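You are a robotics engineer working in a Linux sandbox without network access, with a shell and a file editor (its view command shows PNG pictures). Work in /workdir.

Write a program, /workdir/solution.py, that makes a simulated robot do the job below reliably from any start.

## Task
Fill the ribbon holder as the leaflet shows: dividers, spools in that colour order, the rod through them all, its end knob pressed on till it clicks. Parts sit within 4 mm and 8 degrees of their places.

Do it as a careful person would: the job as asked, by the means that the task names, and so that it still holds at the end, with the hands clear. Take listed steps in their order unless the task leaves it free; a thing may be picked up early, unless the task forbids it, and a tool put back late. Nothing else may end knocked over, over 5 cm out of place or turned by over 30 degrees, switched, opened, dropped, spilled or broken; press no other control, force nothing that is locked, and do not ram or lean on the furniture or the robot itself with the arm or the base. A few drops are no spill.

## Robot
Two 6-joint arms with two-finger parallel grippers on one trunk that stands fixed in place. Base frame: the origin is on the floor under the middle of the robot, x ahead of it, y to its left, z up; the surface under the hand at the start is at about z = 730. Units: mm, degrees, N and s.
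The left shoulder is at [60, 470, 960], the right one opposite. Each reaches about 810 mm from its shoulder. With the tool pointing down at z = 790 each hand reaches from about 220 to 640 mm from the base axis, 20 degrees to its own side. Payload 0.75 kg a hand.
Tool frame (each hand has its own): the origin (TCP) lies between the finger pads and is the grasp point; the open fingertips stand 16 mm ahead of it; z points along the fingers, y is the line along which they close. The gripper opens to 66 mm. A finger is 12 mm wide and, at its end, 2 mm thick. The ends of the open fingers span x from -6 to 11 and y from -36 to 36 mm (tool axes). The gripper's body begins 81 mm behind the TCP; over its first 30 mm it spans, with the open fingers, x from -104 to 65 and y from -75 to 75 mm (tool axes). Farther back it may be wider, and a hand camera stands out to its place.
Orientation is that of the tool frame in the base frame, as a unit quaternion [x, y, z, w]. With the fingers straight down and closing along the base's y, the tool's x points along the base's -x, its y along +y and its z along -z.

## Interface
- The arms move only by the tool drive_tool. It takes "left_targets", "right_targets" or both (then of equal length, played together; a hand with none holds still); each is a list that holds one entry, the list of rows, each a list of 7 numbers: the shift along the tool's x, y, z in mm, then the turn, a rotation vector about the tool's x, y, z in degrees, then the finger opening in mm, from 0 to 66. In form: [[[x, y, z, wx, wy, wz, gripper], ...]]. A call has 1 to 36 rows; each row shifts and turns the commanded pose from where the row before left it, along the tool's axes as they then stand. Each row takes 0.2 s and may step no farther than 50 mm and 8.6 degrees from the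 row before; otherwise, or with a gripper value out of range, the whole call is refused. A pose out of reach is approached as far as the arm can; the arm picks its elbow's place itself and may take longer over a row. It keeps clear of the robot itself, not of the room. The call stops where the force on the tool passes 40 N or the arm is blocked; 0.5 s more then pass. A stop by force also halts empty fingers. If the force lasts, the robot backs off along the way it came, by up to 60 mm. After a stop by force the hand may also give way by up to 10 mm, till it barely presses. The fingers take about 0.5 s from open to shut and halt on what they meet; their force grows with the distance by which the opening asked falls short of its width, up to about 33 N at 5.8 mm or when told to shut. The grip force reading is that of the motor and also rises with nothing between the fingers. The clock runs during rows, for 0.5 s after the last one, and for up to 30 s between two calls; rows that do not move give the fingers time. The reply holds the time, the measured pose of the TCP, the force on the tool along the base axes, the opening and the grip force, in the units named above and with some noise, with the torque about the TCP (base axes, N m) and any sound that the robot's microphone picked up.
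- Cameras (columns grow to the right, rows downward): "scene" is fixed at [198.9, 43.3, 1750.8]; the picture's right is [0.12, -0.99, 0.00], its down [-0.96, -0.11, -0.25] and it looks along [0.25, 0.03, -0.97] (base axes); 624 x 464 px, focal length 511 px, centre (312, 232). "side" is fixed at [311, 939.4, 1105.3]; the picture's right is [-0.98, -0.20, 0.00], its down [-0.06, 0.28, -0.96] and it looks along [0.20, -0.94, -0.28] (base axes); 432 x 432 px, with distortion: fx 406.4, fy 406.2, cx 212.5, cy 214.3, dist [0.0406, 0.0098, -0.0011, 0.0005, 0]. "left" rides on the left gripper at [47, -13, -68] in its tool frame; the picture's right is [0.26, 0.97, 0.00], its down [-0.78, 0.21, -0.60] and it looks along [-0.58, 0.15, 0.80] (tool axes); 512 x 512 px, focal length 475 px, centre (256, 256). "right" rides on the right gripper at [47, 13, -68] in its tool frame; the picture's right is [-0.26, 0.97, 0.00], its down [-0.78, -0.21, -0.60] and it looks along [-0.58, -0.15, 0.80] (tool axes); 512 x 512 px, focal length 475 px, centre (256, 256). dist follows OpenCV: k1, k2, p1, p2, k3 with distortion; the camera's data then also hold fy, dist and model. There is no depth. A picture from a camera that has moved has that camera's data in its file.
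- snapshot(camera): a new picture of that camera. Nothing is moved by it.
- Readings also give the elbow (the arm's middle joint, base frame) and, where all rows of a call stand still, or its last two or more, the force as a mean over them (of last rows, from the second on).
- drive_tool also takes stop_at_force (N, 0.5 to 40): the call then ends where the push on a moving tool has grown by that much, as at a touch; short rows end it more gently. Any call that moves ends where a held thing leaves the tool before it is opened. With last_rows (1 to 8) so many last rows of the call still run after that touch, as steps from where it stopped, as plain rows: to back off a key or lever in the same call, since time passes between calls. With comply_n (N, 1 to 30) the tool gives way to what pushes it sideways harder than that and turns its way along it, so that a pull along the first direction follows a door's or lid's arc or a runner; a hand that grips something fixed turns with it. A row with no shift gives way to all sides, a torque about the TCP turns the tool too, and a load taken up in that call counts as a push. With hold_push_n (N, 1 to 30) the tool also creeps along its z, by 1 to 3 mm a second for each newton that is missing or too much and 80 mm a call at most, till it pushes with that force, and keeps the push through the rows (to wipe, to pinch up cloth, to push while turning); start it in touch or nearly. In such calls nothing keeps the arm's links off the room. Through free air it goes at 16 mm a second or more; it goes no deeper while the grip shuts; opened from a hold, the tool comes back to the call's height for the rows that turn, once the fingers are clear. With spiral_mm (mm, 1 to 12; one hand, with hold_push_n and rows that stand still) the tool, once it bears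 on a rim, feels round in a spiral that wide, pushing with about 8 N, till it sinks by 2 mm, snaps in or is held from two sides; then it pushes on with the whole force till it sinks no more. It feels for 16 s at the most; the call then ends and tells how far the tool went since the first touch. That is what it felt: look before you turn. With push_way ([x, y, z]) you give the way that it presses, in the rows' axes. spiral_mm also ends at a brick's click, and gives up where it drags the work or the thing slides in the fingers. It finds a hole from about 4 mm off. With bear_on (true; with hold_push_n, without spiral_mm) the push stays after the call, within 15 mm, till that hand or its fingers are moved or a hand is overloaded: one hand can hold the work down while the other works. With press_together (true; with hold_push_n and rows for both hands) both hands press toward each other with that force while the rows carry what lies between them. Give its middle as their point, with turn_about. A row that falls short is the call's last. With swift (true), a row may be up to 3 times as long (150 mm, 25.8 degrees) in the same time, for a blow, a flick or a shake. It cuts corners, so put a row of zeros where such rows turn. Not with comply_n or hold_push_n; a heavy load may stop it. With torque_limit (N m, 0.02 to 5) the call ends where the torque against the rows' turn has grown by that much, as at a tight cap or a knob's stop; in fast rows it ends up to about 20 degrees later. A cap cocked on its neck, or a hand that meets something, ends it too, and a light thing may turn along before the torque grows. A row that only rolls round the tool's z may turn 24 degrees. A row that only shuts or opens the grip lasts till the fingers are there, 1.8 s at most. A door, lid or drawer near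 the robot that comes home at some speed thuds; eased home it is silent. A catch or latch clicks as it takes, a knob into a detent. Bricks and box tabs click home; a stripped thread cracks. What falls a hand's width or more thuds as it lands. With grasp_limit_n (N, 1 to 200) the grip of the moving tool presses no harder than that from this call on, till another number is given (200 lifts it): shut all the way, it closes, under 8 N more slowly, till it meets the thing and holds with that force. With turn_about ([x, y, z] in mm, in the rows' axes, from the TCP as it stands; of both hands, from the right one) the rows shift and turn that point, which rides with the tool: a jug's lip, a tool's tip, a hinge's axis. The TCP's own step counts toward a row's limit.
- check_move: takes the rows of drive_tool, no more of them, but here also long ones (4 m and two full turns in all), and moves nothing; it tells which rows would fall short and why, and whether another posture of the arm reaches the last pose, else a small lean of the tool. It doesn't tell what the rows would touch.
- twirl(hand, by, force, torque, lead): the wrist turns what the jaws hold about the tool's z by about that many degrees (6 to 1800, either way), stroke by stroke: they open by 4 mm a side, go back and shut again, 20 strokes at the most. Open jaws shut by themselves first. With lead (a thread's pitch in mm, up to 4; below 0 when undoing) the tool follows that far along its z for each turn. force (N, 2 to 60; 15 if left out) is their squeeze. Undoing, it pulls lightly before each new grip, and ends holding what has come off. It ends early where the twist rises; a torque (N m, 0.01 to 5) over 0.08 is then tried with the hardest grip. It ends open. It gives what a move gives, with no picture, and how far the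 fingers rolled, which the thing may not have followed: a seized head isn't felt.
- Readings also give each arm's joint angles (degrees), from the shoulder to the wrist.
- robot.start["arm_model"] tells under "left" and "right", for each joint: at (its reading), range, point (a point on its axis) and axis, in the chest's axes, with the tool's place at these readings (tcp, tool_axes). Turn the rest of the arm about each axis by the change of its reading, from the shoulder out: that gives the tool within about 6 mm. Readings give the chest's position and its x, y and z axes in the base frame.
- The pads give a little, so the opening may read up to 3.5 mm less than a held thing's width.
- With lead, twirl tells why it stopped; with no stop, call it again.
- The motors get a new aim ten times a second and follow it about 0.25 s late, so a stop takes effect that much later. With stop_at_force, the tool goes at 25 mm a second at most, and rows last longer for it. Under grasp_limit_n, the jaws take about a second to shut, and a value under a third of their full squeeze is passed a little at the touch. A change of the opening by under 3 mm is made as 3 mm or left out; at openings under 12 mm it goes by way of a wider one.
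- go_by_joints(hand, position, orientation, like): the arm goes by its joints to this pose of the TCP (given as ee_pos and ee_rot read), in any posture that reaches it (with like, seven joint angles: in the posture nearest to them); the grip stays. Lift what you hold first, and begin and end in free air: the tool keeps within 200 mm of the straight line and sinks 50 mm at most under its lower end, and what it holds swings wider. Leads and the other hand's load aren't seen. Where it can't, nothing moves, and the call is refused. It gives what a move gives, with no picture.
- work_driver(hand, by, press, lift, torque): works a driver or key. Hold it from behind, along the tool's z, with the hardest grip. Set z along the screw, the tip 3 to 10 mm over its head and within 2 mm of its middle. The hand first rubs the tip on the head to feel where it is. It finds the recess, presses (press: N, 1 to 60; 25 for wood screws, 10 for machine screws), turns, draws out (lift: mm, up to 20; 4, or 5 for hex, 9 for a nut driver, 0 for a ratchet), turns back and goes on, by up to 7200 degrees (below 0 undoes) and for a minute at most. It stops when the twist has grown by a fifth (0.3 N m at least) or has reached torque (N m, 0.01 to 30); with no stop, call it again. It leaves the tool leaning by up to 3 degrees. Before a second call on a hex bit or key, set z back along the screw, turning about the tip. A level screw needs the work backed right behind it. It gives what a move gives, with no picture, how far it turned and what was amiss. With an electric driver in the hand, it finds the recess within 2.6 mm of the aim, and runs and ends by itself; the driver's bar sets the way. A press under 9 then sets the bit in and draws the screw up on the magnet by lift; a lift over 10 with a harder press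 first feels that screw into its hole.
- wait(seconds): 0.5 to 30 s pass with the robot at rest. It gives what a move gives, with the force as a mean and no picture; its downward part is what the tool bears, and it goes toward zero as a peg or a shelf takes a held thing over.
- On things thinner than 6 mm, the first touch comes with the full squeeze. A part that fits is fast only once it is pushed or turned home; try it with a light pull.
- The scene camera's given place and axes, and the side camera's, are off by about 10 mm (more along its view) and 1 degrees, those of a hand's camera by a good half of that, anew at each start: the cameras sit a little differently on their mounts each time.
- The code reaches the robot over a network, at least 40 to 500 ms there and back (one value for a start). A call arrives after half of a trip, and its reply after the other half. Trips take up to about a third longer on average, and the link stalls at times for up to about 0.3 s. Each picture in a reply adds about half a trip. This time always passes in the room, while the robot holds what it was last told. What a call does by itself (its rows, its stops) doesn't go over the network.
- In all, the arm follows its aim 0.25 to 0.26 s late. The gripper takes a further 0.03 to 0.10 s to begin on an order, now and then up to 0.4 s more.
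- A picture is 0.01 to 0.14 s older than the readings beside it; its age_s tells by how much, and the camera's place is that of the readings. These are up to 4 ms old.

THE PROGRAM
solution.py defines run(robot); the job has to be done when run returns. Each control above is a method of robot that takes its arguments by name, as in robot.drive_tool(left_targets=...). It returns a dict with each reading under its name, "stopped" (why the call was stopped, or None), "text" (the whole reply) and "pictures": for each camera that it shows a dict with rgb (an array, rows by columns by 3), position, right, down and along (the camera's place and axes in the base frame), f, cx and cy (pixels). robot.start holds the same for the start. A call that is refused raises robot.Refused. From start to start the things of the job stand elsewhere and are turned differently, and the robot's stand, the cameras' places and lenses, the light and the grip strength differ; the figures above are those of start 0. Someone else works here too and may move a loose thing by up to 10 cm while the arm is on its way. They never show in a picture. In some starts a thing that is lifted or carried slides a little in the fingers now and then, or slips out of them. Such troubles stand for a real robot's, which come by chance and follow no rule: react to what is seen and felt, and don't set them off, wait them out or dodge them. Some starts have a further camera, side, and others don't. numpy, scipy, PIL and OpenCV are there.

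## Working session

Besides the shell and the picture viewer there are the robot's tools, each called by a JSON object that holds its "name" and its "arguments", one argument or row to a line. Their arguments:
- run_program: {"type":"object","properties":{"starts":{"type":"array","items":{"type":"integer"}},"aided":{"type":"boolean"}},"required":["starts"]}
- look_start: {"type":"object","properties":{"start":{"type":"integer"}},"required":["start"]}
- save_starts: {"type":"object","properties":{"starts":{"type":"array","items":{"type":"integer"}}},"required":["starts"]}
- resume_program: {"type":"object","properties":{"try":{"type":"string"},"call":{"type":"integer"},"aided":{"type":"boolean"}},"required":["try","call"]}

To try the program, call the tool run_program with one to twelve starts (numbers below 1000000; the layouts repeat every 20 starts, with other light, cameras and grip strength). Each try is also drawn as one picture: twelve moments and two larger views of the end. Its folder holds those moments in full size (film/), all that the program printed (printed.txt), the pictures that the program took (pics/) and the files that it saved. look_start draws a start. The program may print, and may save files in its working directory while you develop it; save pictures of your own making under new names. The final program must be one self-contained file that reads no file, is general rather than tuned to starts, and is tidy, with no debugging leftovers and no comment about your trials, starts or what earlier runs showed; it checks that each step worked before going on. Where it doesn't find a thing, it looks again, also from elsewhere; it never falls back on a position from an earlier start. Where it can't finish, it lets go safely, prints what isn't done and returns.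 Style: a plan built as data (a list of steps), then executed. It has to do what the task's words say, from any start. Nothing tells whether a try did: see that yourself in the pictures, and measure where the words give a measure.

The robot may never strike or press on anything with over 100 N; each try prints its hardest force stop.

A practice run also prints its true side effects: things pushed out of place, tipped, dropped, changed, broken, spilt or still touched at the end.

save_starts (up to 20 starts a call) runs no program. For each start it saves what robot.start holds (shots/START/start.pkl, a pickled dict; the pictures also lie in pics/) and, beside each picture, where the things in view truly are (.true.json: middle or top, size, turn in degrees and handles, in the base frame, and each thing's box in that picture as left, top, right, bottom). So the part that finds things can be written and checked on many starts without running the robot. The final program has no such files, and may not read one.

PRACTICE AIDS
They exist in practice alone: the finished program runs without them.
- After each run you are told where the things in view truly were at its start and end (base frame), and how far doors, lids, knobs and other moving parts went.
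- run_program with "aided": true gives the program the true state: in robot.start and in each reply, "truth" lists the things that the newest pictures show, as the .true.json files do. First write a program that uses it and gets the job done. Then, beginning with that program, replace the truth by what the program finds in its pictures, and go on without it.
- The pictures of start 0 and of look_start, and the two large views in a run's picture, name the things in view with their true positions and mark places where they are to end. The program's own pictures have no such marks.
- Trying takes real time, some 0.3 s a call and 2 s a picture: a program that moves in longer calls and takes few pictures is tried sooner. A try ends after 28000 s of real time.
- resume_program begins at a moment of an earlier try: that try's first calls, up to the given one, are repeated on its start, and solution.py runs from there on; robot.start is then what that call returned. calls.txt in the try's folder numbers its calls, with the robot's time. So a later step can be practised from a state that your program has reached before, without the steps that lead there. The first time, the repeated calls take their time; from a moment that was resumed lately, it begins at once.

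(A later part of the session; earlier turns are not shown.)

```bash
cd /workdir; wc -l src/*.py dev/*.py | tail -50; cat src/1_shapes.py
```

```text
   275 src/1_shapes.py
   261 src/2_vision.py
   274 src/3_arm.py
   325 src/4_bench.py
   232 src/5_handling.py
   309 src/6_job.py
    26 dev/base0.py
    53 dev/base1.py
    64 dev/bundle.py
    64 dev/bundle2.py
    66 dev/bundle3.py
    61 dev/common.py
    39 dev/dbg.py
    14 dev/e1.py
    48 dev/e10.py
    34 dev/e11.py
    30 dev/e12.py
    15 dev/e13.py
    20 dev/e2.py
    35 dev/e3.py
    30 dev/e4.py
    73 dev/e5.py
    18 dev/e6.py
    26 dev/e7.py
    23 dev/e8.py
    31 dev/e9.py
    50 dev/fing.py
     6 dev/full.py
    74 dev/geo.py
    26 dev/held.py
    18 dev/held2.py
    96 dev/hooks.py
    10 dev/j1.py
     8 dev/j2.py
    34 dev/j3.py
    23 dev/j4.py
    13 dev/j5.py
    10 dev/jl.py
    12 dev/mont.py
    18 dev/plan.py
    21 dev/plan2.py
    30 dev/plan3.py
    13 dev/plan4.py
    17 dev/reach.py
    15 dev/stiff.py
     8 dev/v.py
   138 dev/v0.py
    16 dev/zoom.py
  3102 total
"""Fill the ribbon holder: dividers, spools, rod and end knob.

Everything is placed in the bench frame, whose origin is the middle of the mat on
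the work board (x away from the robot, y to the left, z up). Units: mm, degrees, N.
Poses are 4x4 matrices. Parts are found by fitting their edges to pictures.
"""
import functools
import itertools
from collections import namedtuple

import cv2
import numpy as np
from numpy.linalg import inv, norm
from scipy.spatial.transform import Rotation


class Trouble(Exception):
    """A step did not work out."""


# ------------------------------------------------------------------ poses

def frame(rotation, position):
    pose = np.eye(4)
    pose[:3, :3] = Rotation.from_matrix(rotation).as_matrix()
    pose[:3, 3] = position
    return pose


def shift(x=0.0, y=0.0, z=0.0):
    pose = np.eye(4)
    pose[:3, 3] = x, y, z
    return pose


def turn(x=0.0, y=0.0, z=0.0):
    pose = np.eye(4)
    pose[:3, :3] = cv2.Rodrigues(np.radians([x, y, z], dtype=float))[0]
    return pose


def carry(pose, points):
    return np.asarray(points, float) @ pose[:3, :3].T + pose[:3, 3]


def twist(to, start):
    """Shift and rotation vector, in outer axes, that lead from one pose to another."""
    spin = Rotation.from_matrix(to[:3, :3] @ start[:3, :3].T).as_rotvec(degrees=True)
    return np.r_[to[:3, 3] - start[:3, 3], spin]


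def nudge(pose, step, pivot=None):
    """The pose after a twist about a pivot (by default its own origin)."""
    pivot = pose[:3, 3] if pivot is None else pivot
    return shift(*(pivot + step[:3])) @ turn(*step[3:]) @ shift(*-pivot) @ pose


def unit(vectors):
    return vectors / (norm(vectors, axis=-1, keepdims=True) + 1e-12)


# ------------------------------------------------------------------ shapes

class Shape:
    """Edges to look for in pictures, and convex solids that hide them."""

    SPACING = 1.0

    def __init__(self):
        self.strokes, self.solids, self.drums, self.corners = [], [], [], []

    def line(self, a, b, drawn=True):
        a, b = np.array(a, float), np.array(b, float)
        count = max(1, round(norm(b - a) / self.SPACING) - 1)
        share = (np.arange(count)[:, None] + 1) / (count + 1)
        self.strokes.append((a + share * (b - a), np.tile(unit(b - a), (count, 1)), np.zeros((count, 3)), drawn))

    def loop(self, corners):
        for a, b in zip(corners, np.roll(corners, 1, axis=0)):
            self.line(a, b)

    def ring(self, centre, radius, axis=1, flush=True):
        """A circle. One that lies flush in a face is of no use when that face is seen at a graze."""
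        angle = np.arange(0, 2 * np.pi, self.SPACING / radius)[:, None]
        u, v = np.eye(3)[(axis + 1) % 3], np.eye(3)[(axis + 2) % 3]
        self.strokes.append((centre + radius * (np.cos(angle) * u + np.sin(angle) * v),
                             np.cos(angle) * v - np.sin(angle) * u, np.tile(flush * np.eye(3)[axis], (len(angle), 1)), True))

    def prism(self, outline, axis, low, high, edged=True):
        near, far = (np.insert(np.array(outline, float), axis, end, 1) for end in (low, high))
        way = np.eye(3)[axis]
        normals = np.vstack([unit(np.cross(np.roll(near, -1, 0) - near, way)), way, way])
        anchors = np.vstack([near, near[:1], far[:1]])
        normals *= np.sign(((anchors - (near + far).mean(0) / 2) * normals).sum(1))[:, None]
        self.solids.append((normals, (normals * anchors).sum(1)))
        self.corners += [near, far]
        for i in range(len(near) if edged else 0):
            for a, b in ((near[i], near[i - 1]), (far[i], far[i - 1]), (near[i], far[i])):
                self.line(a, b, drawn=False)

    def box(self, x, y, z):
        self.prism([(x[0], y[0]), (x[1], y[0]), (x[1], y[1]), (x[0], y[1])], 2, *z)

    def drum(self, radius, low, high, axis=1, rims=()):
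        angle = np.arange(20) * np.pi / 10
        self.prism(radius * np.c_[np.cos(angle), np.sin(angle)], axis, low, high, edged=False)
        way = np.eye(3)[axis]
        self.drums.append((way, radius, np.arange(low + 1, high - 0.5, self.SPACING)))
        for place, rim in rims:
            self.ring(way * place, rim, axis, flush=rim < 0.9 * radius)

    def finish(self):
        """Drop the edges that lie inside the shape or between flush faces."""
        points, ways, faces = (np.vstack([stroke[k] for stroke in self.strokes]) for k in range(3))
        drawn = np.concatenate([np.full(len(stroke[0]), stroke[3]) for stroke in self.strokes])
        u = unit(np.cross(ways, [0.31, 0.57, 0.76]))[:, None]
        angle = np.arange(36)[:, None] * np.pi / 18
        probes = points[:, None] + 0.1 * (np.cos(angle) * u + np.sin(angle) * np.cross(ways[:, None], u))
        inside = np.zeros(probes.shape[:2], bool)
        for normals, offsets in self.solids:
            inside |= (probes @ normals.T <= offsets + 1e-6).all(-1)
        filled = inside.sum(1)
        keep = drawn | ((abs(filled - 18) > 1) & (filled < 35))
        self.points, self.ways, self.faces = points[keep], ways[keep], faces[keep]
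        self.corners = np.vstack(self.corners or [self.points])
        self.middle = (self.corners.min(0) + self.corners.max(0)) / 2
        self.radius = norm(self.corners - self.middle, axis=1).max()
        return self

    def edges(self, eye):
        """Points on the edges and their directions, with the outlines of round faces."""
        plain = abs((unit(eye - self.points) * self.faces).sum(1)) >= 0.22 * self.faces.sum(1)
        points, ways = [self.points[plain]], [self.ways[plain]]
        for way, radius, places in self.drums:
            out = eye - way * (eye @ way)
            ratio = min(radius / norm(out), 0.99)
            for side in (-1, 1):
                offset = ratio * unit(out) + side * np.sqrt(1 - ratio ** 2) * np.cross(way, unit(out))
                points.append(places[:, None] * way + radius * offset)
                ways.append(np.tile(way, (len(places), 1)))
        return np.vstack(points), np.vstack(ways)

    def meets(self, points, margins):
        """Whether any of these points comes within its margin of the shape."""
        near = norm(points - self.middle, axis=1) < self.radius + margins
        return near.any() and any(((points[near] @ normals.T - offsets).max(1) < margins[near]).any()
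                                  for normals, offsets in self.solids)

    def hides(self, eye, points):
        rays = points - eye
        hidden = np.zeros(len(points), bool)
        near = np.flatnonzero(norm(np.cross(unit(rays), self.middle - eye), axis=1) < self.radius)
        for normals, offsets in self.solids if len(near) else ():
            slope = rays[near] @ normals.T + 1e-12
            reach = (offsets - 0.08 - normals @ eye) / slope
            hidden[near] |= np.where(slope < 0, reach, 0).max(1) < np.where(slope > 0, reach, 1).min(1)
        return hidden


BOARD_X, BOARD_Y = (-215.2, 133.5), (-360, 360)
MAT_X, MAT_Y, MAT_TOP = 65.4, 105, 0.8
HOLDER_END, HOLDER_WALL, HOLDER_FLOOR, HOLDER_SIDE, HOLDER_TOP = 76, 7.9, 8, 25.8, 53
HOLE_HEIGHT = 35.1
GROOVES = (42, 14, -14, -42)
BAYS = (56, 28, 0, -28, -56)
RACK_X, RACK_SLOTS = 40, (-190, -230, -270, -310)
RAILS_X, RAILS_Y = -110, (-330, -70)
STAND_X, STAND_Y, STAND_HEIGHT = -130, 200, 18.5
DIVIDER_HEIGHT = 41
SPOOL_RADIUS, SPOOL_HALF = 26.8, 9
ROD_SHAFT, ROD_TIP = 142, 164
KNOB_RADIUS, KNOB_HEIGHT = 10.8, 18
FINGER_END = 16


def board_shape():
    """The work board with its mat, divider rack, spool rails and rod stand."""
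    shape = Shape()
    (x0, x1), (y0, y1) = BOARD_X, BOARD_Y
    shape.loop([(x0, y0, 0), (x1, y0, 0), (x1, y1, 0), (x0, y1, 0)])
    shape.loop([(x * MAT_X, y * MAT_Y, MAT_TOP) for x, y in ((-1, -1), (1, -1), (1, 1), (-1, 1))])
    ends = [RACK_SLOTS[0] + 15] + [y + gap for y in RACK_SLOTS for gap in (2.8, -2.8)] + [RACK_SLOTS[-1] - 15]
    for side in (-1, 1):
        for high, low in zip(ends[::2], ends[1::2]):
            shape.box((RACK_X + side * 14, RACK_X + side * 26), (low, high), (0, 13.8))
        shape.box((RAILS_X + side * 19.2, RAILS_X + side * 28.8), RAILS_Y, (0, 6.3))
        for y in (STAND_Y - 50, STAND_Y + 50):
            shape.box((STAND_X + side * 5.2, STAND_X + side * 15), (y - 4, y + 4), (0, 20))
    return shape.finish()


def holder_shape():
    """Origin under its middle; the rod runs along y and enters at the +y end."""
    shape = Shape()
    inner = HOLDER_END - HOLDER_WALL
    ends = [inner] + [y + gap for y in GROOVES for gap in (2.6, -2.6)] + [-inner]
    for side, hole in ((1, 5.4), (-1, 3.6)):
        faces = sorted([side * inner, side * HOLDER_END])
        shape.prism([(-36, 0), (36, 0), (36, 47.9), (0, HOLDER_TOP), (-36, 47.9)], 1, *faces)
        for y in faces:
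            shape.ring((0, y, HOLE_HEIGHT), hole)
        shape.box((side * 31.9, side * 36), (-inner, inner), (0, HOLDER_SIDE))
        for high, low in zip(ends[::2], ends[1::2]):
            shape.box((side * 28, side * 31.9), (low, high), (HOLDER_FLOOR, HOLDER_SIDE))
    shape.box((-31.9, 31.9), (-inner, inner), (0, HOLDER_FLOOR))
    return shape.finish()


def divider_shape():
    """Origin in the middle of its lower edge; its faces look along y."""
    shape = Shape()
    top = DIVIDER_HEIGHT - 0.3
    shape.prism([(-30.9, 0), (30.9, 0), (30.9, 29.7), (20, top), (-20, top), (-30.9, 29.7)], 1, -1.95, 1.95)
    for y in (-1.95, 1.95):
        shape.ring((0, y, 26.8), 6.2)
    return shape.finish()


def spool_shape():
    """Origin in its middle; its axis is y."""
    shape = Shape()
    shape.drum(25.8, -7.9, 7.9)
    for side in (-1, 1):
        face = side * SPOOL_HALF
        rims = [(face, rim) for rim in (SPOOL_RADIUS, 22.9, 15, 7.9)] + [(side * 7.9, SPOOL_RADIUS)]
        shape.drum(SPOOL_RADIUS, *sorted([side * 7.9, face]), rims=rims)
    return shape.finish()


def rod_shape():
    """Origin under its head; the tip points along -y."""
    shape = Shape()
    shape.drum(11, 1.5, 16, rims=[(0.4, 10.6), (16.5, 10.7)])
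    shape.drum(4.5, -ROD_SHAFT + 1, 1.5)
    shape.drum(2.9, -ROD_TIP + 2, -ROD_SHAFT - 1, rims=[(-ROD_TIP + 1, 2.2)])
    return shape.finish()


def knob_shape():
    """Origin at the mouth of its hole; the dome looks along z."""
    shape = Shape()
    shape.drum(KNOB_RADIUS, 0, 16.7, axis=2, rims=[(-0.1, 3.4), (0.2, 10.6), (16.7, 10.6)])
    return shape.finish()


def finger_corner(opening, side, back, near, outer):
    """A corner of a finger's cross-section, so far back from its end (tool frame)."""
    x = 5.05 + 0.19 * back if near else -5.05 - 0.358 * back
    y = opening / 2 + 0.1 * back + outer * (1.85 + 0.347 * back)
    return np.array([x, side * y, FINGER_END - back])


def fingers_shape(opening):
    """The edges of both fingers that stand out against the background."""
    shape = Shape()
    for side in (-1, 1):
        shape.line(finger_corner(opening, side, 0, False, 0), finger_corner(opening, side, 0, True, 0))
        for near in (False, True):
            shape.line(*(finger_corner(opening, side, back, near, near) for back in (0, 50)))
    return shape.finish()


@functools.cache
def hand_points(opening):
    """Points that outline the fingers, their slide and what stands out on both sides of it (tool frame)."""
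    fingers = itertools.product((-1, 1), range(0, 67, 6), (0, 1), (0, 1))
    slide = itertools.product(range(-33, 34, 11), range(-75, 76, 15), (-78, -110))
    camera = itertools.product((40, 52, 65), range(-28, 29, 14), (-64, -84))
    housing = itertools.product(range(-104, -40, 12), range(-24, 25, 12), (-88, -125))
    return np.array([*(finger_corner(opening, *corner) for corner in fingers), *slide, *camera, *housing], float)


BOARD, HOLDER, DIVIDER = board_shape(), holder_shape(), divider_shape()
SPOOL, ROD, KNOB = spool_shape(), rod_shape(), knob_shape()
```

```bash
cd /workdir; cat src/2_vision.py
```

```text
# ------------------------------------------------------------------ pictures

class Picture:
    """A camera's picture, ready for edge searches."""

    BINS = 8

    def __init__(self, shot):
        self.rgb = np.ascontiguousarray(shot["rgb"])
        self.given = frame(np.array([shot["right"], shot["down"], shot["along"]], float).T, shot["position"])
        self.focal = np.array([shot["f"], shot.get("fy", shot["f"])], float)
        self.centre = np.array([shot["cx"], shot["cy"]], float) - 0.5
        if shot.get("dist") is not None:
            lens = np.array([[self.focal[0], 0, self.centre[0]], [0, self.focal[1], self.centre[1]], [0, 0, 1]])
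            self.rgb = cv2.undistort(self.rgb, lens, np.array(shot["dist"], float))
        self.size = np.array(self.rgb.shape[1::-1])
        gain = 185 / max(np.percentile(self.rgb.max(2), 85), 60)
        self.light = cv2.GaussianBlur((self.rgb * np.float32(gain)) ** 2, (0, 0), 0.8)
        self.covered = np.zeros(self.rgb.shape[:2], np.uint8)
        self.camera = self.given
        self.distances = None

    def project(self, points):
        local = carry(inv(self.camera), points)
        return local[..., :2] / np.maximum(local[..., 2:], 4) * self.focal + self.centre

    def on_level(self, pixels, height):
        """Where the rays through these pixels meet a level plane."""
        flat = (np.asarray(pixels, float) - self.centre) / self.focal
        rays = np.concatenate([flat, np.ones_like(flat[..., :1])], -1) @ self.camera[:3, :3].T
        return self.camera[:3, 3] + rays * (height - self.camera[2, 3]) / np.minimum(rays[..., 2:], -1e-6)

    def cover(self, points):
        """Keep the outline of these points out of later searches."""
        hull = cv2.convexHull(self.project(points).round().astype(np.int32))
        cv2.polylines(cv2.fillConvexPoly(self.covered, hull, 1), [hull], True, 1, 9)

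    def cover_fingers(self, mount, opening):
        self.camera = mount
        for side in (-1, 1):
            self.cover([finger_corner(opening, side, *k) for k in itertools.product((0, 62), (0, 1), (0, 1))])

    def shows(self, pixels):
        spot = np.clip(pixels, 0, self.size - 1).round().astype(int)
        inside = ((pixels > 3) & (pixels < self.size - 4)).all(-1)
        return inside & (self.covered[spot[..., 1], spot[..., 0]] == 0)

    def edge_distances(self):
        """For each direction, every pixel's distance from the nearest edge that runs that way."""
        if self.distances is None:
            smooth = cv2.GaussianBlur(np.sqrt(self.light), (0, 0), 0.8)
            dx, dy = cv2.Sobel(smooth, -1, 1, 0), cv2.Sobel(smooth, -1, 0, 1)
            best = (dx ** 2 + dy ** 2).argmax(2)[..., None]
            dx, dy = (np.take_along_axis(d, best, 2)[..., 0] for d in (dx, dy))
            edge = cv2.Canny(dx.astype(np.int16), dy.astype(np.int16), 20, 36, L2gradient=True) > 0
            edge &= self.covered == 0
            way = np.arctan2(dy, dx) / np.pi * self.BINS
            self.distances = np.array([
                cv2.distanceTransform(
                    np.uint8(~(edge & (abs((way - k + self.BINS / 2) % self.BINS - self.BINS / 2) < 0.95))),
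                    cv2.DIST_L2, 3)
                for k in range(self.BINS)])
        return self.distances

    def find_edges(self, pixels, normals, reach):
        """Offsets along the normals to the likeliest edges, and how clear these are."""
        steps = np.arange(-reach - 1.5, reach + 1.6, 0.5)
        profile = 0
        for along in (-2, -1, 0, 1, 2):
            spots = pixels[:, None] + steps[:, None] * normals[:, None] + along * normals[:, None, ::-1] * [1, -1]
            profile = profile + cv2.remap(self.light, np.float32(spots), None, cv2.INTER_LINEAR,
                                          borderMode=cv2.BORDER_REPLICATE) / 5
        slope = norm(profile[:, 4:] - profile[:, :-4], axis=2)
        contrast = norm(np.sqrt(profile[:, 5:-1]) - np.sqrt(profile[:, 1:-5]), axis=2)
        before, peak, after, steps = slope[:, :-2], slope[:, 1:-1], slope[:, 2:], steps[3:-3]
        merit = ((peak >= before) & (peak > after)) * np.minimum(contrast, 35) * np.exp(-(steps / reach) ** 2)
        pick = np.arange(len(pixels)), merit.argmax(1)
        bend = np.minimum(before[pick] - 2 * peak[pick] + after[pick], -1e-6)
        offsets = steps[pick[1]] + 0.25 * np.clip((before[pick] - after[pick]) / bend, -1, 1)
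        return offsets, np.clip((contrast[pick] - 5) / 14, 0, 1) * (merit[pick] > 0)


class Thing:
    """A shape at a pose, with the doubt about that pose.

    The doubt is given along and about the axes of the hinge, by default the bench's at the thing's origin.
    A thing that rides on another moves with it.
    """

    def __init__(self, name, shape, pose, doubt=(0, 0, 0, 0, 0, 0), hinge=None, rides_on=None):
        self.name, self.shape, self.pose = name, shape, pose
        self.doubt, self.hinge, self.rides_on = np.array(doubt, float), hinge, rides_on
        self.seen = 0
        self.support = 0.0

    def copy(self, pose=None, doubt=None):
        return Thing(self.name, self.shape, self.pose if pose is None else pose,
                     self.doubt if doubt is None else doubt, self.hinge, self.rides_on)

    def spread(self):
        """The twists that unit errors give, and the point that they turn about."""
        hinge = shift(*self.pose[:3, 3]) if self.hinge is None else self.hinge
        return (np.kron(np.eye(2), hinge[:3, :3]) * self.doubt)[:, self.doubt > 0], hinge[:3, 3]


class Fit:
    """Moves the camera and the things, each within its doubt, till their edges match a picture.

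    The camera's doubt is a matrix that takes independent unit errors to a twist about the pivot.
    The things passed in are not changed: the fitted copies are in `things`. Screens only hide.
    """

    NOISE = 0.8
    STRIDE = 6

    def __init__(self, picture, camera, things, spread=None, pivot=None, screens=()):
        self.picture, self.screens = picture, screens
        self.things = [thing.copy() for thing in things]
        self.starts = [camera] + [thing.pose for thing in things]
        own = np.zeros((6, 0)) if spread is None else spread, camera[:3, 3] if pivot is None else pivot
        self.spreads, self.pivots = zip(own, *(thing.spread() for thing in things))
        self.moves = np.array([[False] + [mover is None or mover.name in (thing.name, thing.rides_on) for thing in things]
                               for mover in [None, *things]])
        ends = np.cumsum([0] + [spread.shape[1] for spread in self.spreads])
        self.blocks = [slice(a, b) for a, b in zip(ends, ends[1:])]
        self.errors = np.zeros(ends[-1])
        self.covariance = np.eye(ends[-1])
        self.random = np.random.default_rng(0)
        self.place()
        self.sample()
        if len(self.points) >= 8:
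            self.solve()

    def solve(self):
        loose = [k for k in range(1, len(self.blocks)) if self.sway(k, self.moves[k, self.owners]) > 4]
        firm = ~self.moves[loose].any(0)[self.owners]
        self.search(0, firm if firm.sum() > 120 else np.ones_like(firm))
        for k in loose:
            self.search(k, self.moves[k, self.owners])
        for reach in (6, 4, 3, 2):
            self.refine(reach)

    def place(self):
        steps = [nudge(np.eye(4), spread @ self.errors[block], pivot)
                 for spread, block, pivot in zip(self.spreads, self.blocks, self.pivots)]
        self.camera = self.picture.camera = steps[0] @ self.starts[0]
        for k, thing in enumerate(self.things, 1):
            thing.pose = self.starts[k]
            for mover in np.flatnonzero(self.moves[:, k])[:0:-1]:
                thing.pose = steps[mover] @ thing.pose

    def sample(self):
        """Choose evenly spaced edge points that the camera can see."""
        picture, eye = self.picture, self.camera[:3, 3]
        found = []
        for k, thing in enumerate(self.things, 1):
            points, ways = thing.shape.edges(carry(inv(thing.pose), eye))
            points = carry(thing.pose, points)
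            pixels = picture.project(points)
            along = picture.project(points + Shape.SPACING * ways @ thing.pose[:3, :3].T) - pixels
            keep = np.arange(len(points)) * 0.618034 % 1 < norm(along, axis=1) / self.STRIDE
            keep &= picture.shows(pixels) & ((points - eye) @ self.camera[:3, 2] > 15)
            found.append((points[keep], unit(along[keep])[:, ::-1] * [-1, 1], np.full(keep.sum(), k)))
        points, normals, owners = (np.concatenate(column) for column in zip(*found))
        clear = np.ones(len(points), bool)
        for thing in (*self.things, *self.screens):
            back = inv(thing.pose)
            clear[clear] = ~thing.shape.hides(carry(back, eye), carry(back, points[clear]))
        self.points, self.normals, self.owners = points[clear], normals[clear], owners[clear]

    def slopes(self, k, chosen):
        """How far the chosen edges move across themselves for each unit error of block k."""
        points = self.points[chosen]
        local = carry(inv(self.camera), points)
        across = self.normals[chosen] * self.picture.focal / local[:, 2:]
        pull = np.c_[across, -(across * local[:, :2]).sum(1) / local[:, 2]] @ self.camera[:3, :3].T
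        rows = np.c_[pull, np.radians(np.cross(points - self.pivots[k], pull))] @ self.spreads[k]
        return rows if k else -rows

    def sway(self, k, chosen):
        return np.sqrt((self.slopes(k, chosen) ** 2).sum(1).mean()) if chosen.sum() >= 8 else 0.0

    def search(self, k, chosen):
        """Coarse-to-fine random search over block k, scored by nearness to the picture's edges."""
        sway = self.sway(k, chosen)
        if sway < 2:
            return
        chosen = self.random.permutation(np.flatnonzero(chosen))[:220]
        _, gains, modes = np.linalg.svd(self.slopes(k, chosen) / np.sqrt(len(chosen)), full_matrices=False)
        modes, gains = modes[gains > 0.3], gains[gains > 0.3]
        distances = self.picture.edge_distances()
        normals = self.normals[chosen]
        bins = np.round(np.arctan2(normals[:, 1], normals[:, 0]) / np.pi * Picture.BINS).astype(int) % Picture.BINS
        arms = self.points[chosen] - self.pivots[k]
        now = self.errors[self.blocks[k]]

        def score(trials, blur):
            steps = trials @ modes @ self.spreads[k].T * (1 if k else -1)
            spins = Rotation.from_rotvec(steps[:, 3:], degrees=True).as_matrix()
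            pixels = self.picture.project(arms @ spins.transpose(0, 2, 1) + (steps[:, :3] + self.pivots[k])[:, None])
            spot = np.clip(pixels, 0, self.picture.size - 1).round().astype(int)
            match = 1 / (1 + (distances[bins, spot[..., 1], spot[..., 0]] / blur) ** 2)
            match = np.where(self.picture.shows(pixels), match, 0.3).mean(1)
            return match - 0.003 * ((now + trials @ modes) ** 2).sum(1)

        blur = max(2.0, sway / 4)
        trials = 1.3 * self.random.standard_normal((int(min(120 * sway, 3000)), len(gains)))
        trials[0] = 0
        while True:
            trials = trials[np.argsort(-score(trials, blur))]
            if blur < 1.6:
                break
            seeds = []
            while len(trials) and len(seeds) < (16 if blur > 3 else 6):
                seeds.append(trials[0])
                trials = trials[norm((trials - trials[0]) * gains, axis=1) > blur]
            scatter = self.random.standard_normal((60, len(seeds), len(gains))) * np.minimum(0.6 * blur / gains, 0.7)
            scatter[0] = 0
            trials = (np.array(seeds) + scatter).reshape(-1, len(gains))
            blur *= 0.65
        self.errors[self.blocks[k]] = now + trials[0] @ modes
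        self.place()
        self.sample()

    def refine(self, reach):
        """One round of robust least squares on the edges found within reach."""
        if len(self.points) < 8:
            return
        offsets, clarity = self.picture.find_edges(self.picture.project(self.points), self.normals, reach)
        rows = np.zeros((len(offsets), len(self.errors)))
        for k, block in enumerate(self.blocks):
            chosen = self.moves[k, self.owners]
            rows[chosen, block] = self.slopes(k, chosen)
        step = np.zeros(len(self.errors))
        for width in (0.6, 0.4, 0.25):
            weights = clarity / (1 + ((offsets - rows @ step) / (width * reach)) ** 2) / (self.NOISE * reach / 2) ** 2
            self.covariance = inv(rows.T @ (rows * weights[:, None]) + np.eye(len(step)))
            step = self.covariance @ (rows.T @ (weights * offsets) - self.errors)
        matched = np.minimum(2 * clarity, 1) * (abs(offsets - rows @ step) < 1)
        for k, thing in enumerate(self.things, 1):
            thing.seen = int((self.owners == k).sum())
            thing.support = matched[self.owners == k].sum() / max(thing.seen, 1)
        self.errors += step
        self.place()
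        if reach > 2:
            self.sample()

    @property
    def matches(self):
        return sum(thing.seen * thing.support for thing in self.things)

    @property
    def support(self):
        return self.matches / max(sum(thing.seen for thing in self.things), 1)

    def camera_error(self):
        """The camera's unit errors as fitted, and a square root of what doubt about them is left."""
        block = self.blocks[0]
        return self.errors[block], np.linalg.cholesky(self.covariance[block, block])
```

```bash
cd /workdir; cat src/3_arm.py
```

```text
# ------------------------------------------------------------------ arms

DOWN = turn(y=180)
TRAVEL_HEIGHT = 140
FAST = 36  # mm a row
EASY_ELBOW, USABLE_ELBOW = 50, 37


def solve(forward, pose, joints):
    """Joint angles near the given ones at which forward() gives the pose, and the miss that is left."""
    for _ in range(40):
        reached, slopes = forward(joints)[:2]
        miss = twist(pose, reached)
        if abs(miss).max() < 0.002:
            break
        step = np.linalg.solve(slopes.T @ slopes + 1e-4 * np.eye(6), slopes.T @ miss)
        joints = joints + step * min(1, 20 / abs(step).max())
    return joints, abs(miss).max()


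def lever(offset):
    """Takes a twist about a point to the same twist about a point at this offset from it."""
    matrix = np.eye(6)
    matrix[:3, 3:] = np.radians(np.cross(np.eye(3), offset)).T
    return matrix


class Chain:
    """An arm's kinematics as the robot reads them, in the base frame."""

    REAL = [0, 1, 3, 4, 5, 6]

    def __init__(self, start, side):
        model = start["arm_model"][side]
        chest = frame(np.array(start["chest axes"]).T, start["chest position"])
        self.home, self.limits, points, axes = (np.array(model[key])[self.REAL]
                                                for key in ("at", "range", "point", "axis"))
        self.points, self.axes = carry(chest, points), unit(axes @ chest[:3, :3].T)
        self.tool = chest @ frame(np.array(model["tool_axes"]).T, model["tcp"])

    def forward(self, joints):
        """The tool's pose, and its twist for a degree of each joint."""
        pose, axes, points = np.eye(4), [], []
        for axis, point, angle in zip(self.axes, self.points, joints - self.home):
            axes.append(pose[:3, :3] @ axis)
            points.append(carry(pose, point))
            pose = pose @ shift(*point) @ turn(*axis * angle) @ shift(*-point)
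        pose = pose @ self.tool
        return pose, np.c_[np.radians(np.cross(axes, pose[:3, 3] - points)), axes].T


class Arm:
    """Moves one hand in the bench frame.

    How far the tool truly lies from its readings is learnt on the way, by a Kalman filter
    that the hand camera feeds.
    """

    # Errors of the readings: joint zeros, joint sag, the bench's place, and a rest that is local.
    DOUBT = np.r_[0.6, 0.6, 0.8, 2.2, 2.2, 3.2, 0.01, 0.06, 0.1, 0.3, 0.4, 0.01,
                  18, 18, 5, 0.3, 0.3, 1.1, 1.2, 1.2, 1.2, 0.4, 0.4, 0.4]
    LOCAL = slice(18, 24)
    JITTER = np.r_[0.3, 0.3, 0.3, 0.15, 0.15, 0.15]
    STRAIGHT_ELBOW = 22
    STIFFNESS = np.r_[1.4, 2.0, 4.0, 1.15, 1.6, 1.4]  # N m a degree

    def __init__(self, robot, side):
        self.robot, self.side = robot, side
        self.chain = Chain(robot.start, side)
        self.joints = self.chain.home
        self.aim = self.take(robot.start)
        self.opening = 66.0
        self.command = self.joints
        self.read_mount = self.mount = inv(self.aim) @ Picture(robot.start["pictures"][side]).given
        self.mount_spread = np.kron(np.eye(2), self.mount[:3, :3]) * [4, 4, 8, 0.55, 0.55, 0.55]
        self.base = np.eye(4)
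        self.errors, self.covariance = np.zeros(len(self.DOUBT)), np.diag(self.DOUBT ** 2)
        self.looked_from = self.aim
        self.held, self.width, self.hold, self.grasped = None, 0, np.eye(4), np.eye(4)

    # What the arm knows about itself.

    def take(self, reply):
        """Take in a reply's readings."""
        self.reply = reply
        self.gap = reply[self.side + "_opening"]
        self.force = np.array(reply[self.side + "_ft_force"])
        pose = frame(Rotation.from_quat(reply[self.side + "_ee_rot"]).as_matrix(), reply[self.side + "_ee_pos"])
        self.joints = solve(self.chain.forward, pose, np.array(reply[self.side + "_joint angles"])[Chain.REAL])[0]
        return pose

    def forward(self, joints):
        """The tool's true pose at these readings, and its twists for the joints and for the errors."""
        load = self.chain.forward(joints)[1][2]
        pose, slopes = self.chain.forward(joints + self.errors[:6] + self.errors[6:12] * load)
        base = nudge(self.base, self.errors[12:18], np.zeros(3))
        pose, slopes = base @ pose, np.kron(np.eye(2), base[:3, :3]) @ slopes
        return (nudge(pose, self.errors[self.LOCAL]), slopes,
                np.c_[slopes, slopes * load, lever(pose[:3, 3]), np.eye(6)])

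    @property
    def tool(self):
        return self.forward(self.joints)[0]

    @property
    def shoulder(self):
        return carry(self.base, self.chain.points[1])

    def pinches(self, width):
        return width - min(4, width * 0.6) < self.gap < width + 2

    def joints_for(self, pose, seed=None):
        """Joint angles that reach a pose, or None."""
        joints, miss = solve(self.forward, pose, self.chain.home if seed is None else seed)
        if seed is None:
            joints = (joints + 180) % 360 - 180
        within = (joints > self.chain.limits[:, 0] + 3).all() and (joints < self.chain.limits[:, 1] - 3).all()
        return joints if miss < 0.01 and within and joints[2] > self.STRAIGHT_ELBOW else None

    def comfort(self, pose):
        """How far elbow and wrist are from straight, at a pose and on the way down to it."""
        low = self.joints_for(pose)
        high = None if low is None else self.joints_for(shift(z=max(TRAVEL_HEIGHT - pose[2, 3], 0)) @ pose, low)
        return 0 if high is None or abs(low[5]) > 160 else min(low[2], high[2], 2.5 * low[4], 2.5 * high[4])

    def picture(self):
        """A new picture from the hand camera; the doubt about the tool grows with the way since the last."""
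        picture = Picture(self.robot.snapshot(camera=self.side)["pictures"][self.side])
        read = picture.given @ inv(self.read_mount)
        self.joints = solve(self.chain.forward, read, self.joints)[0]
        keep = np.ones(len(self.errors))
        keep[self.LOCAL] = np.exp(-norm(twist(read, self.looked_from) * [1, 1, 1, 4, 4, 4]) / 200)
        self.errors = self.errors * keep
        self.covariance = self.covariance * np.outer(keep, keep) + np.diag((1 - keep ** 2) * self.DOUBT ** 2)
        self.covariance[self.LOCAL, self.LOCAL] += np.diag(self.JITTER ** 2)
        self.looked_from = read
        return picture

    def calibrate(self, picture):
        """Find how the camera sits on the hand, from the fingers in its picture."""
        fingers = Thing("fingers", fingers_shape(self.gap), np.eye(4), (0, 0.1, 0, 0, 0, 0))
        fit = Fit(picture, self.mount, [fingers], self.mount_spread)
        if fit.support > 0.6:
            self.mount, self.mount_spread = fit.camera, self.mount_spread @ fit.camera_error()[1]
        return fit.support > 0.6

    def fit(self, picture, things, widen=1.0):
        pose, _, slopes = self.forward(self.joints)
        spread = widen * np.linalg.cholesky(slopes @ self.covariance @ slopes.T)
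        return Fit(picture, pose @ self.mount, things, spread, pose[:3, 3])

    def learn(self, fit):
        """Correct the model of the readings by a fit of the hand camera's picture."""
        slopes = self.forward(self.joints)[2]
        before = slopes @ self.covariance @ slopes.T
        gain = self.covariance @ slopes.T @ inv(before)
        left = fit.spreads[0] @ fit.camera_error()[1]
        self.covariance = self.covariance - gain @ (before - left @ left.T) @ gain.T
        for _ in range(3):
            self.errors = self.errors + gain @ twist(fit.camera @ inv(self.mount), self.tool)

    # Moves.

    def rows(self, commands):
        """The rows that take the robot's aim through these joint commands."""
        rows = []
        for joints in commands:
            start, way = self.aim, twist(self.chain.forward(joints)[0], self.aim)
            count = int(max(norm(way[:3]) / 49, norm(way[3:]) / 8.4)) + 1
            for k in range(1, count + 1):
                row = twist(inv(self.aim) @ nudge(start, way * k / count), np.eye(4)).round(2)
                rows.append([*row.tolist(), float(self.opening)])
                self.aim = self.aim @ nudge(np.eye(4), row)
        self.command = commands[-1]
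        return rows

    def drive(self, commands):
        """Send joint commands; returns why the robot stopped, if it did."""
        rows = self.rows(commands)
        for first in range(0, len(rows), 36):
            reply = self.robot.drive_tool(**{self.side + "_targets": [rows[first:first + 36]]})
            self.take(reply)
            if reply["stopped"]:
                self.settle()
                break
        if self.held and not self.pinches(self.width):
            lost, self.held = self.held, None
            lost.pose, lost.last_pose = None, self.tool @ self.hold
            raise Trouble(f"the {lost.name} slipped out of the fingers")
        return reply["stopped"]

    def settle(self):
        """Command the arm to stay where it is. Rows are relative, so this also fixes where they start from."""
        self.command = self.joints + self.lead(self.joints, 0)
        self.aim = self.chain.forward(self.command)[0]
        try:
            self.take(self.robot.go_by_joints(
                hand=self.side, position=self.aim[:3, 3].tolist(), like=np.insert(self.command, 2, 0).tolist(),
                orientation=Rotation.from_matrix(self.aim[:3, :3]).as_quat().tolist()))
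        except self.robot.Refused:
            pass

    def lead(self, joints, ways):
        """How far the command must lie beyond joints that sag and that slide these ways against friction."""
        load = -self.chain.forward(joints)[1][2]
        sag = np.r_[0, 0.194 * load[1] - 0.11 * load[2], 0.09 * load[2], 0.12 * load[3], 0, 0]
        return ways * np.r_[0.15, 0.07 + 0.085 * load[1], 0.34, 0.09, 0.12, 0.08] - sag

    def pressing(self, pose, force):
        """The joint command with which the tool, held at a pose, presses with this force."""
        joints = solve(self.forward, pose, self.joints)[0]
        torques = np.degrees(force @ self.forward(joints)[1][:3]) / 1000
        return joints + self.lead(joints, 0) + torques / self.STIFFNESS

    def path(self, legs, ease=True):
        """Joint angles, row by row, along straight legs given as (pose, mm a row); None if out of reach."""
        poses = [self.tool] + [pose for pose, _ in legs]
        ways = [twist(end, start) for start, end in zip(poses, poses[1:])]
        lengths = [max(norm(way[:3]), 5 * norm(way[3:]), 0.01) for way in ways]
        path, done = [self.joints], 0
        for start, way, length, (_, pace) in zip(poses, ways, lengths, legs):
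            share = 0
            while share < 1:
                step = min(pace, 3 + 1.5 * done, 0.5 + 0.45 * (sum(lengths) - done) if ease else pace)
                step = min(step, (1 - share) * length + 1e-6)
                share, done = share + step / length, done + step
                path.append(self.joints_for(nudge(start, way * share), path[-1]))
                if path[-1] is None:
                    return None

    def follow(self, path, free=True):
        """Drive along a joint path, leading each joint by as much as it will trail."""
        if path is None:
            raise Trouble(f"the {self.side} hand does not reach that far")
        ways, commands = np.zeros(6), []
        for before, joints in zip(path, path[1:]):
            ways = np.clip(ways + (joints - before) / 0.08, -1, 1)
            commands.append(joints + self.lead(joints, ways))
        stopped = self.drive(commands)
        if free and stopped:
            raise Trouble(f"the {self.side} arm was stopped: {stopped}")

    def move(self, *legs, ease=True, free=True):
        self.follow(self.path(legs, ease), free)

    def travel(self, pose, ease=True):
        """Go to a pose over the top of everything on the bench: straight if that can be, else by the joints."""
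        here = self.tool
        height = max(TRAVEL_HEIGHT, min(here[2, 3], pose[2, 3]))
        stations = [shift(z=height - end[2, 3]) @ end for end in (here, pose) if end[2, 3] < height - 12]
        path = self.path([(station, FAST) for station in (*stations, pose)], ease)
        if path is None or norm(twist(pose, here)[3:]) > 50:
            self.follow(self.swing(pose))
            path = self.path([(pose, FAST)], ease)
        self.follow(path)

    def swing(self, pose):
        """A joint path that rises and then swings to high above a pose, or None."""
        for height in range(TRAVEL_HEIGHT + 30, TRAVEL_HEIGHT - 21, -10):
            start, end = (shift(z=max(height - end[2, 3], 0)) @ end for end in (self.tool, pose))
            rise, joints = self.path([(start, FAST)], False), self.joints_for(end)
            if rise is not None and joints is not None:
                angles = np.linspace(0, np.pi, int(abs(joints - rise[-1]).max() / 4) + 3)[1:, None]
                return np.vstack([rise, rise[-1] + (1 - np.cos(angles)) / 2 * (joints - rise[-1])])
        return None

    def grip(self, opening):
        """Stop pressing on anything, then move the fingers."""
        self.drive([self.joints + self.lead(self.joints, 0)])
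        self.opening = min(opening, 66)
        self.drive([self.command])
```

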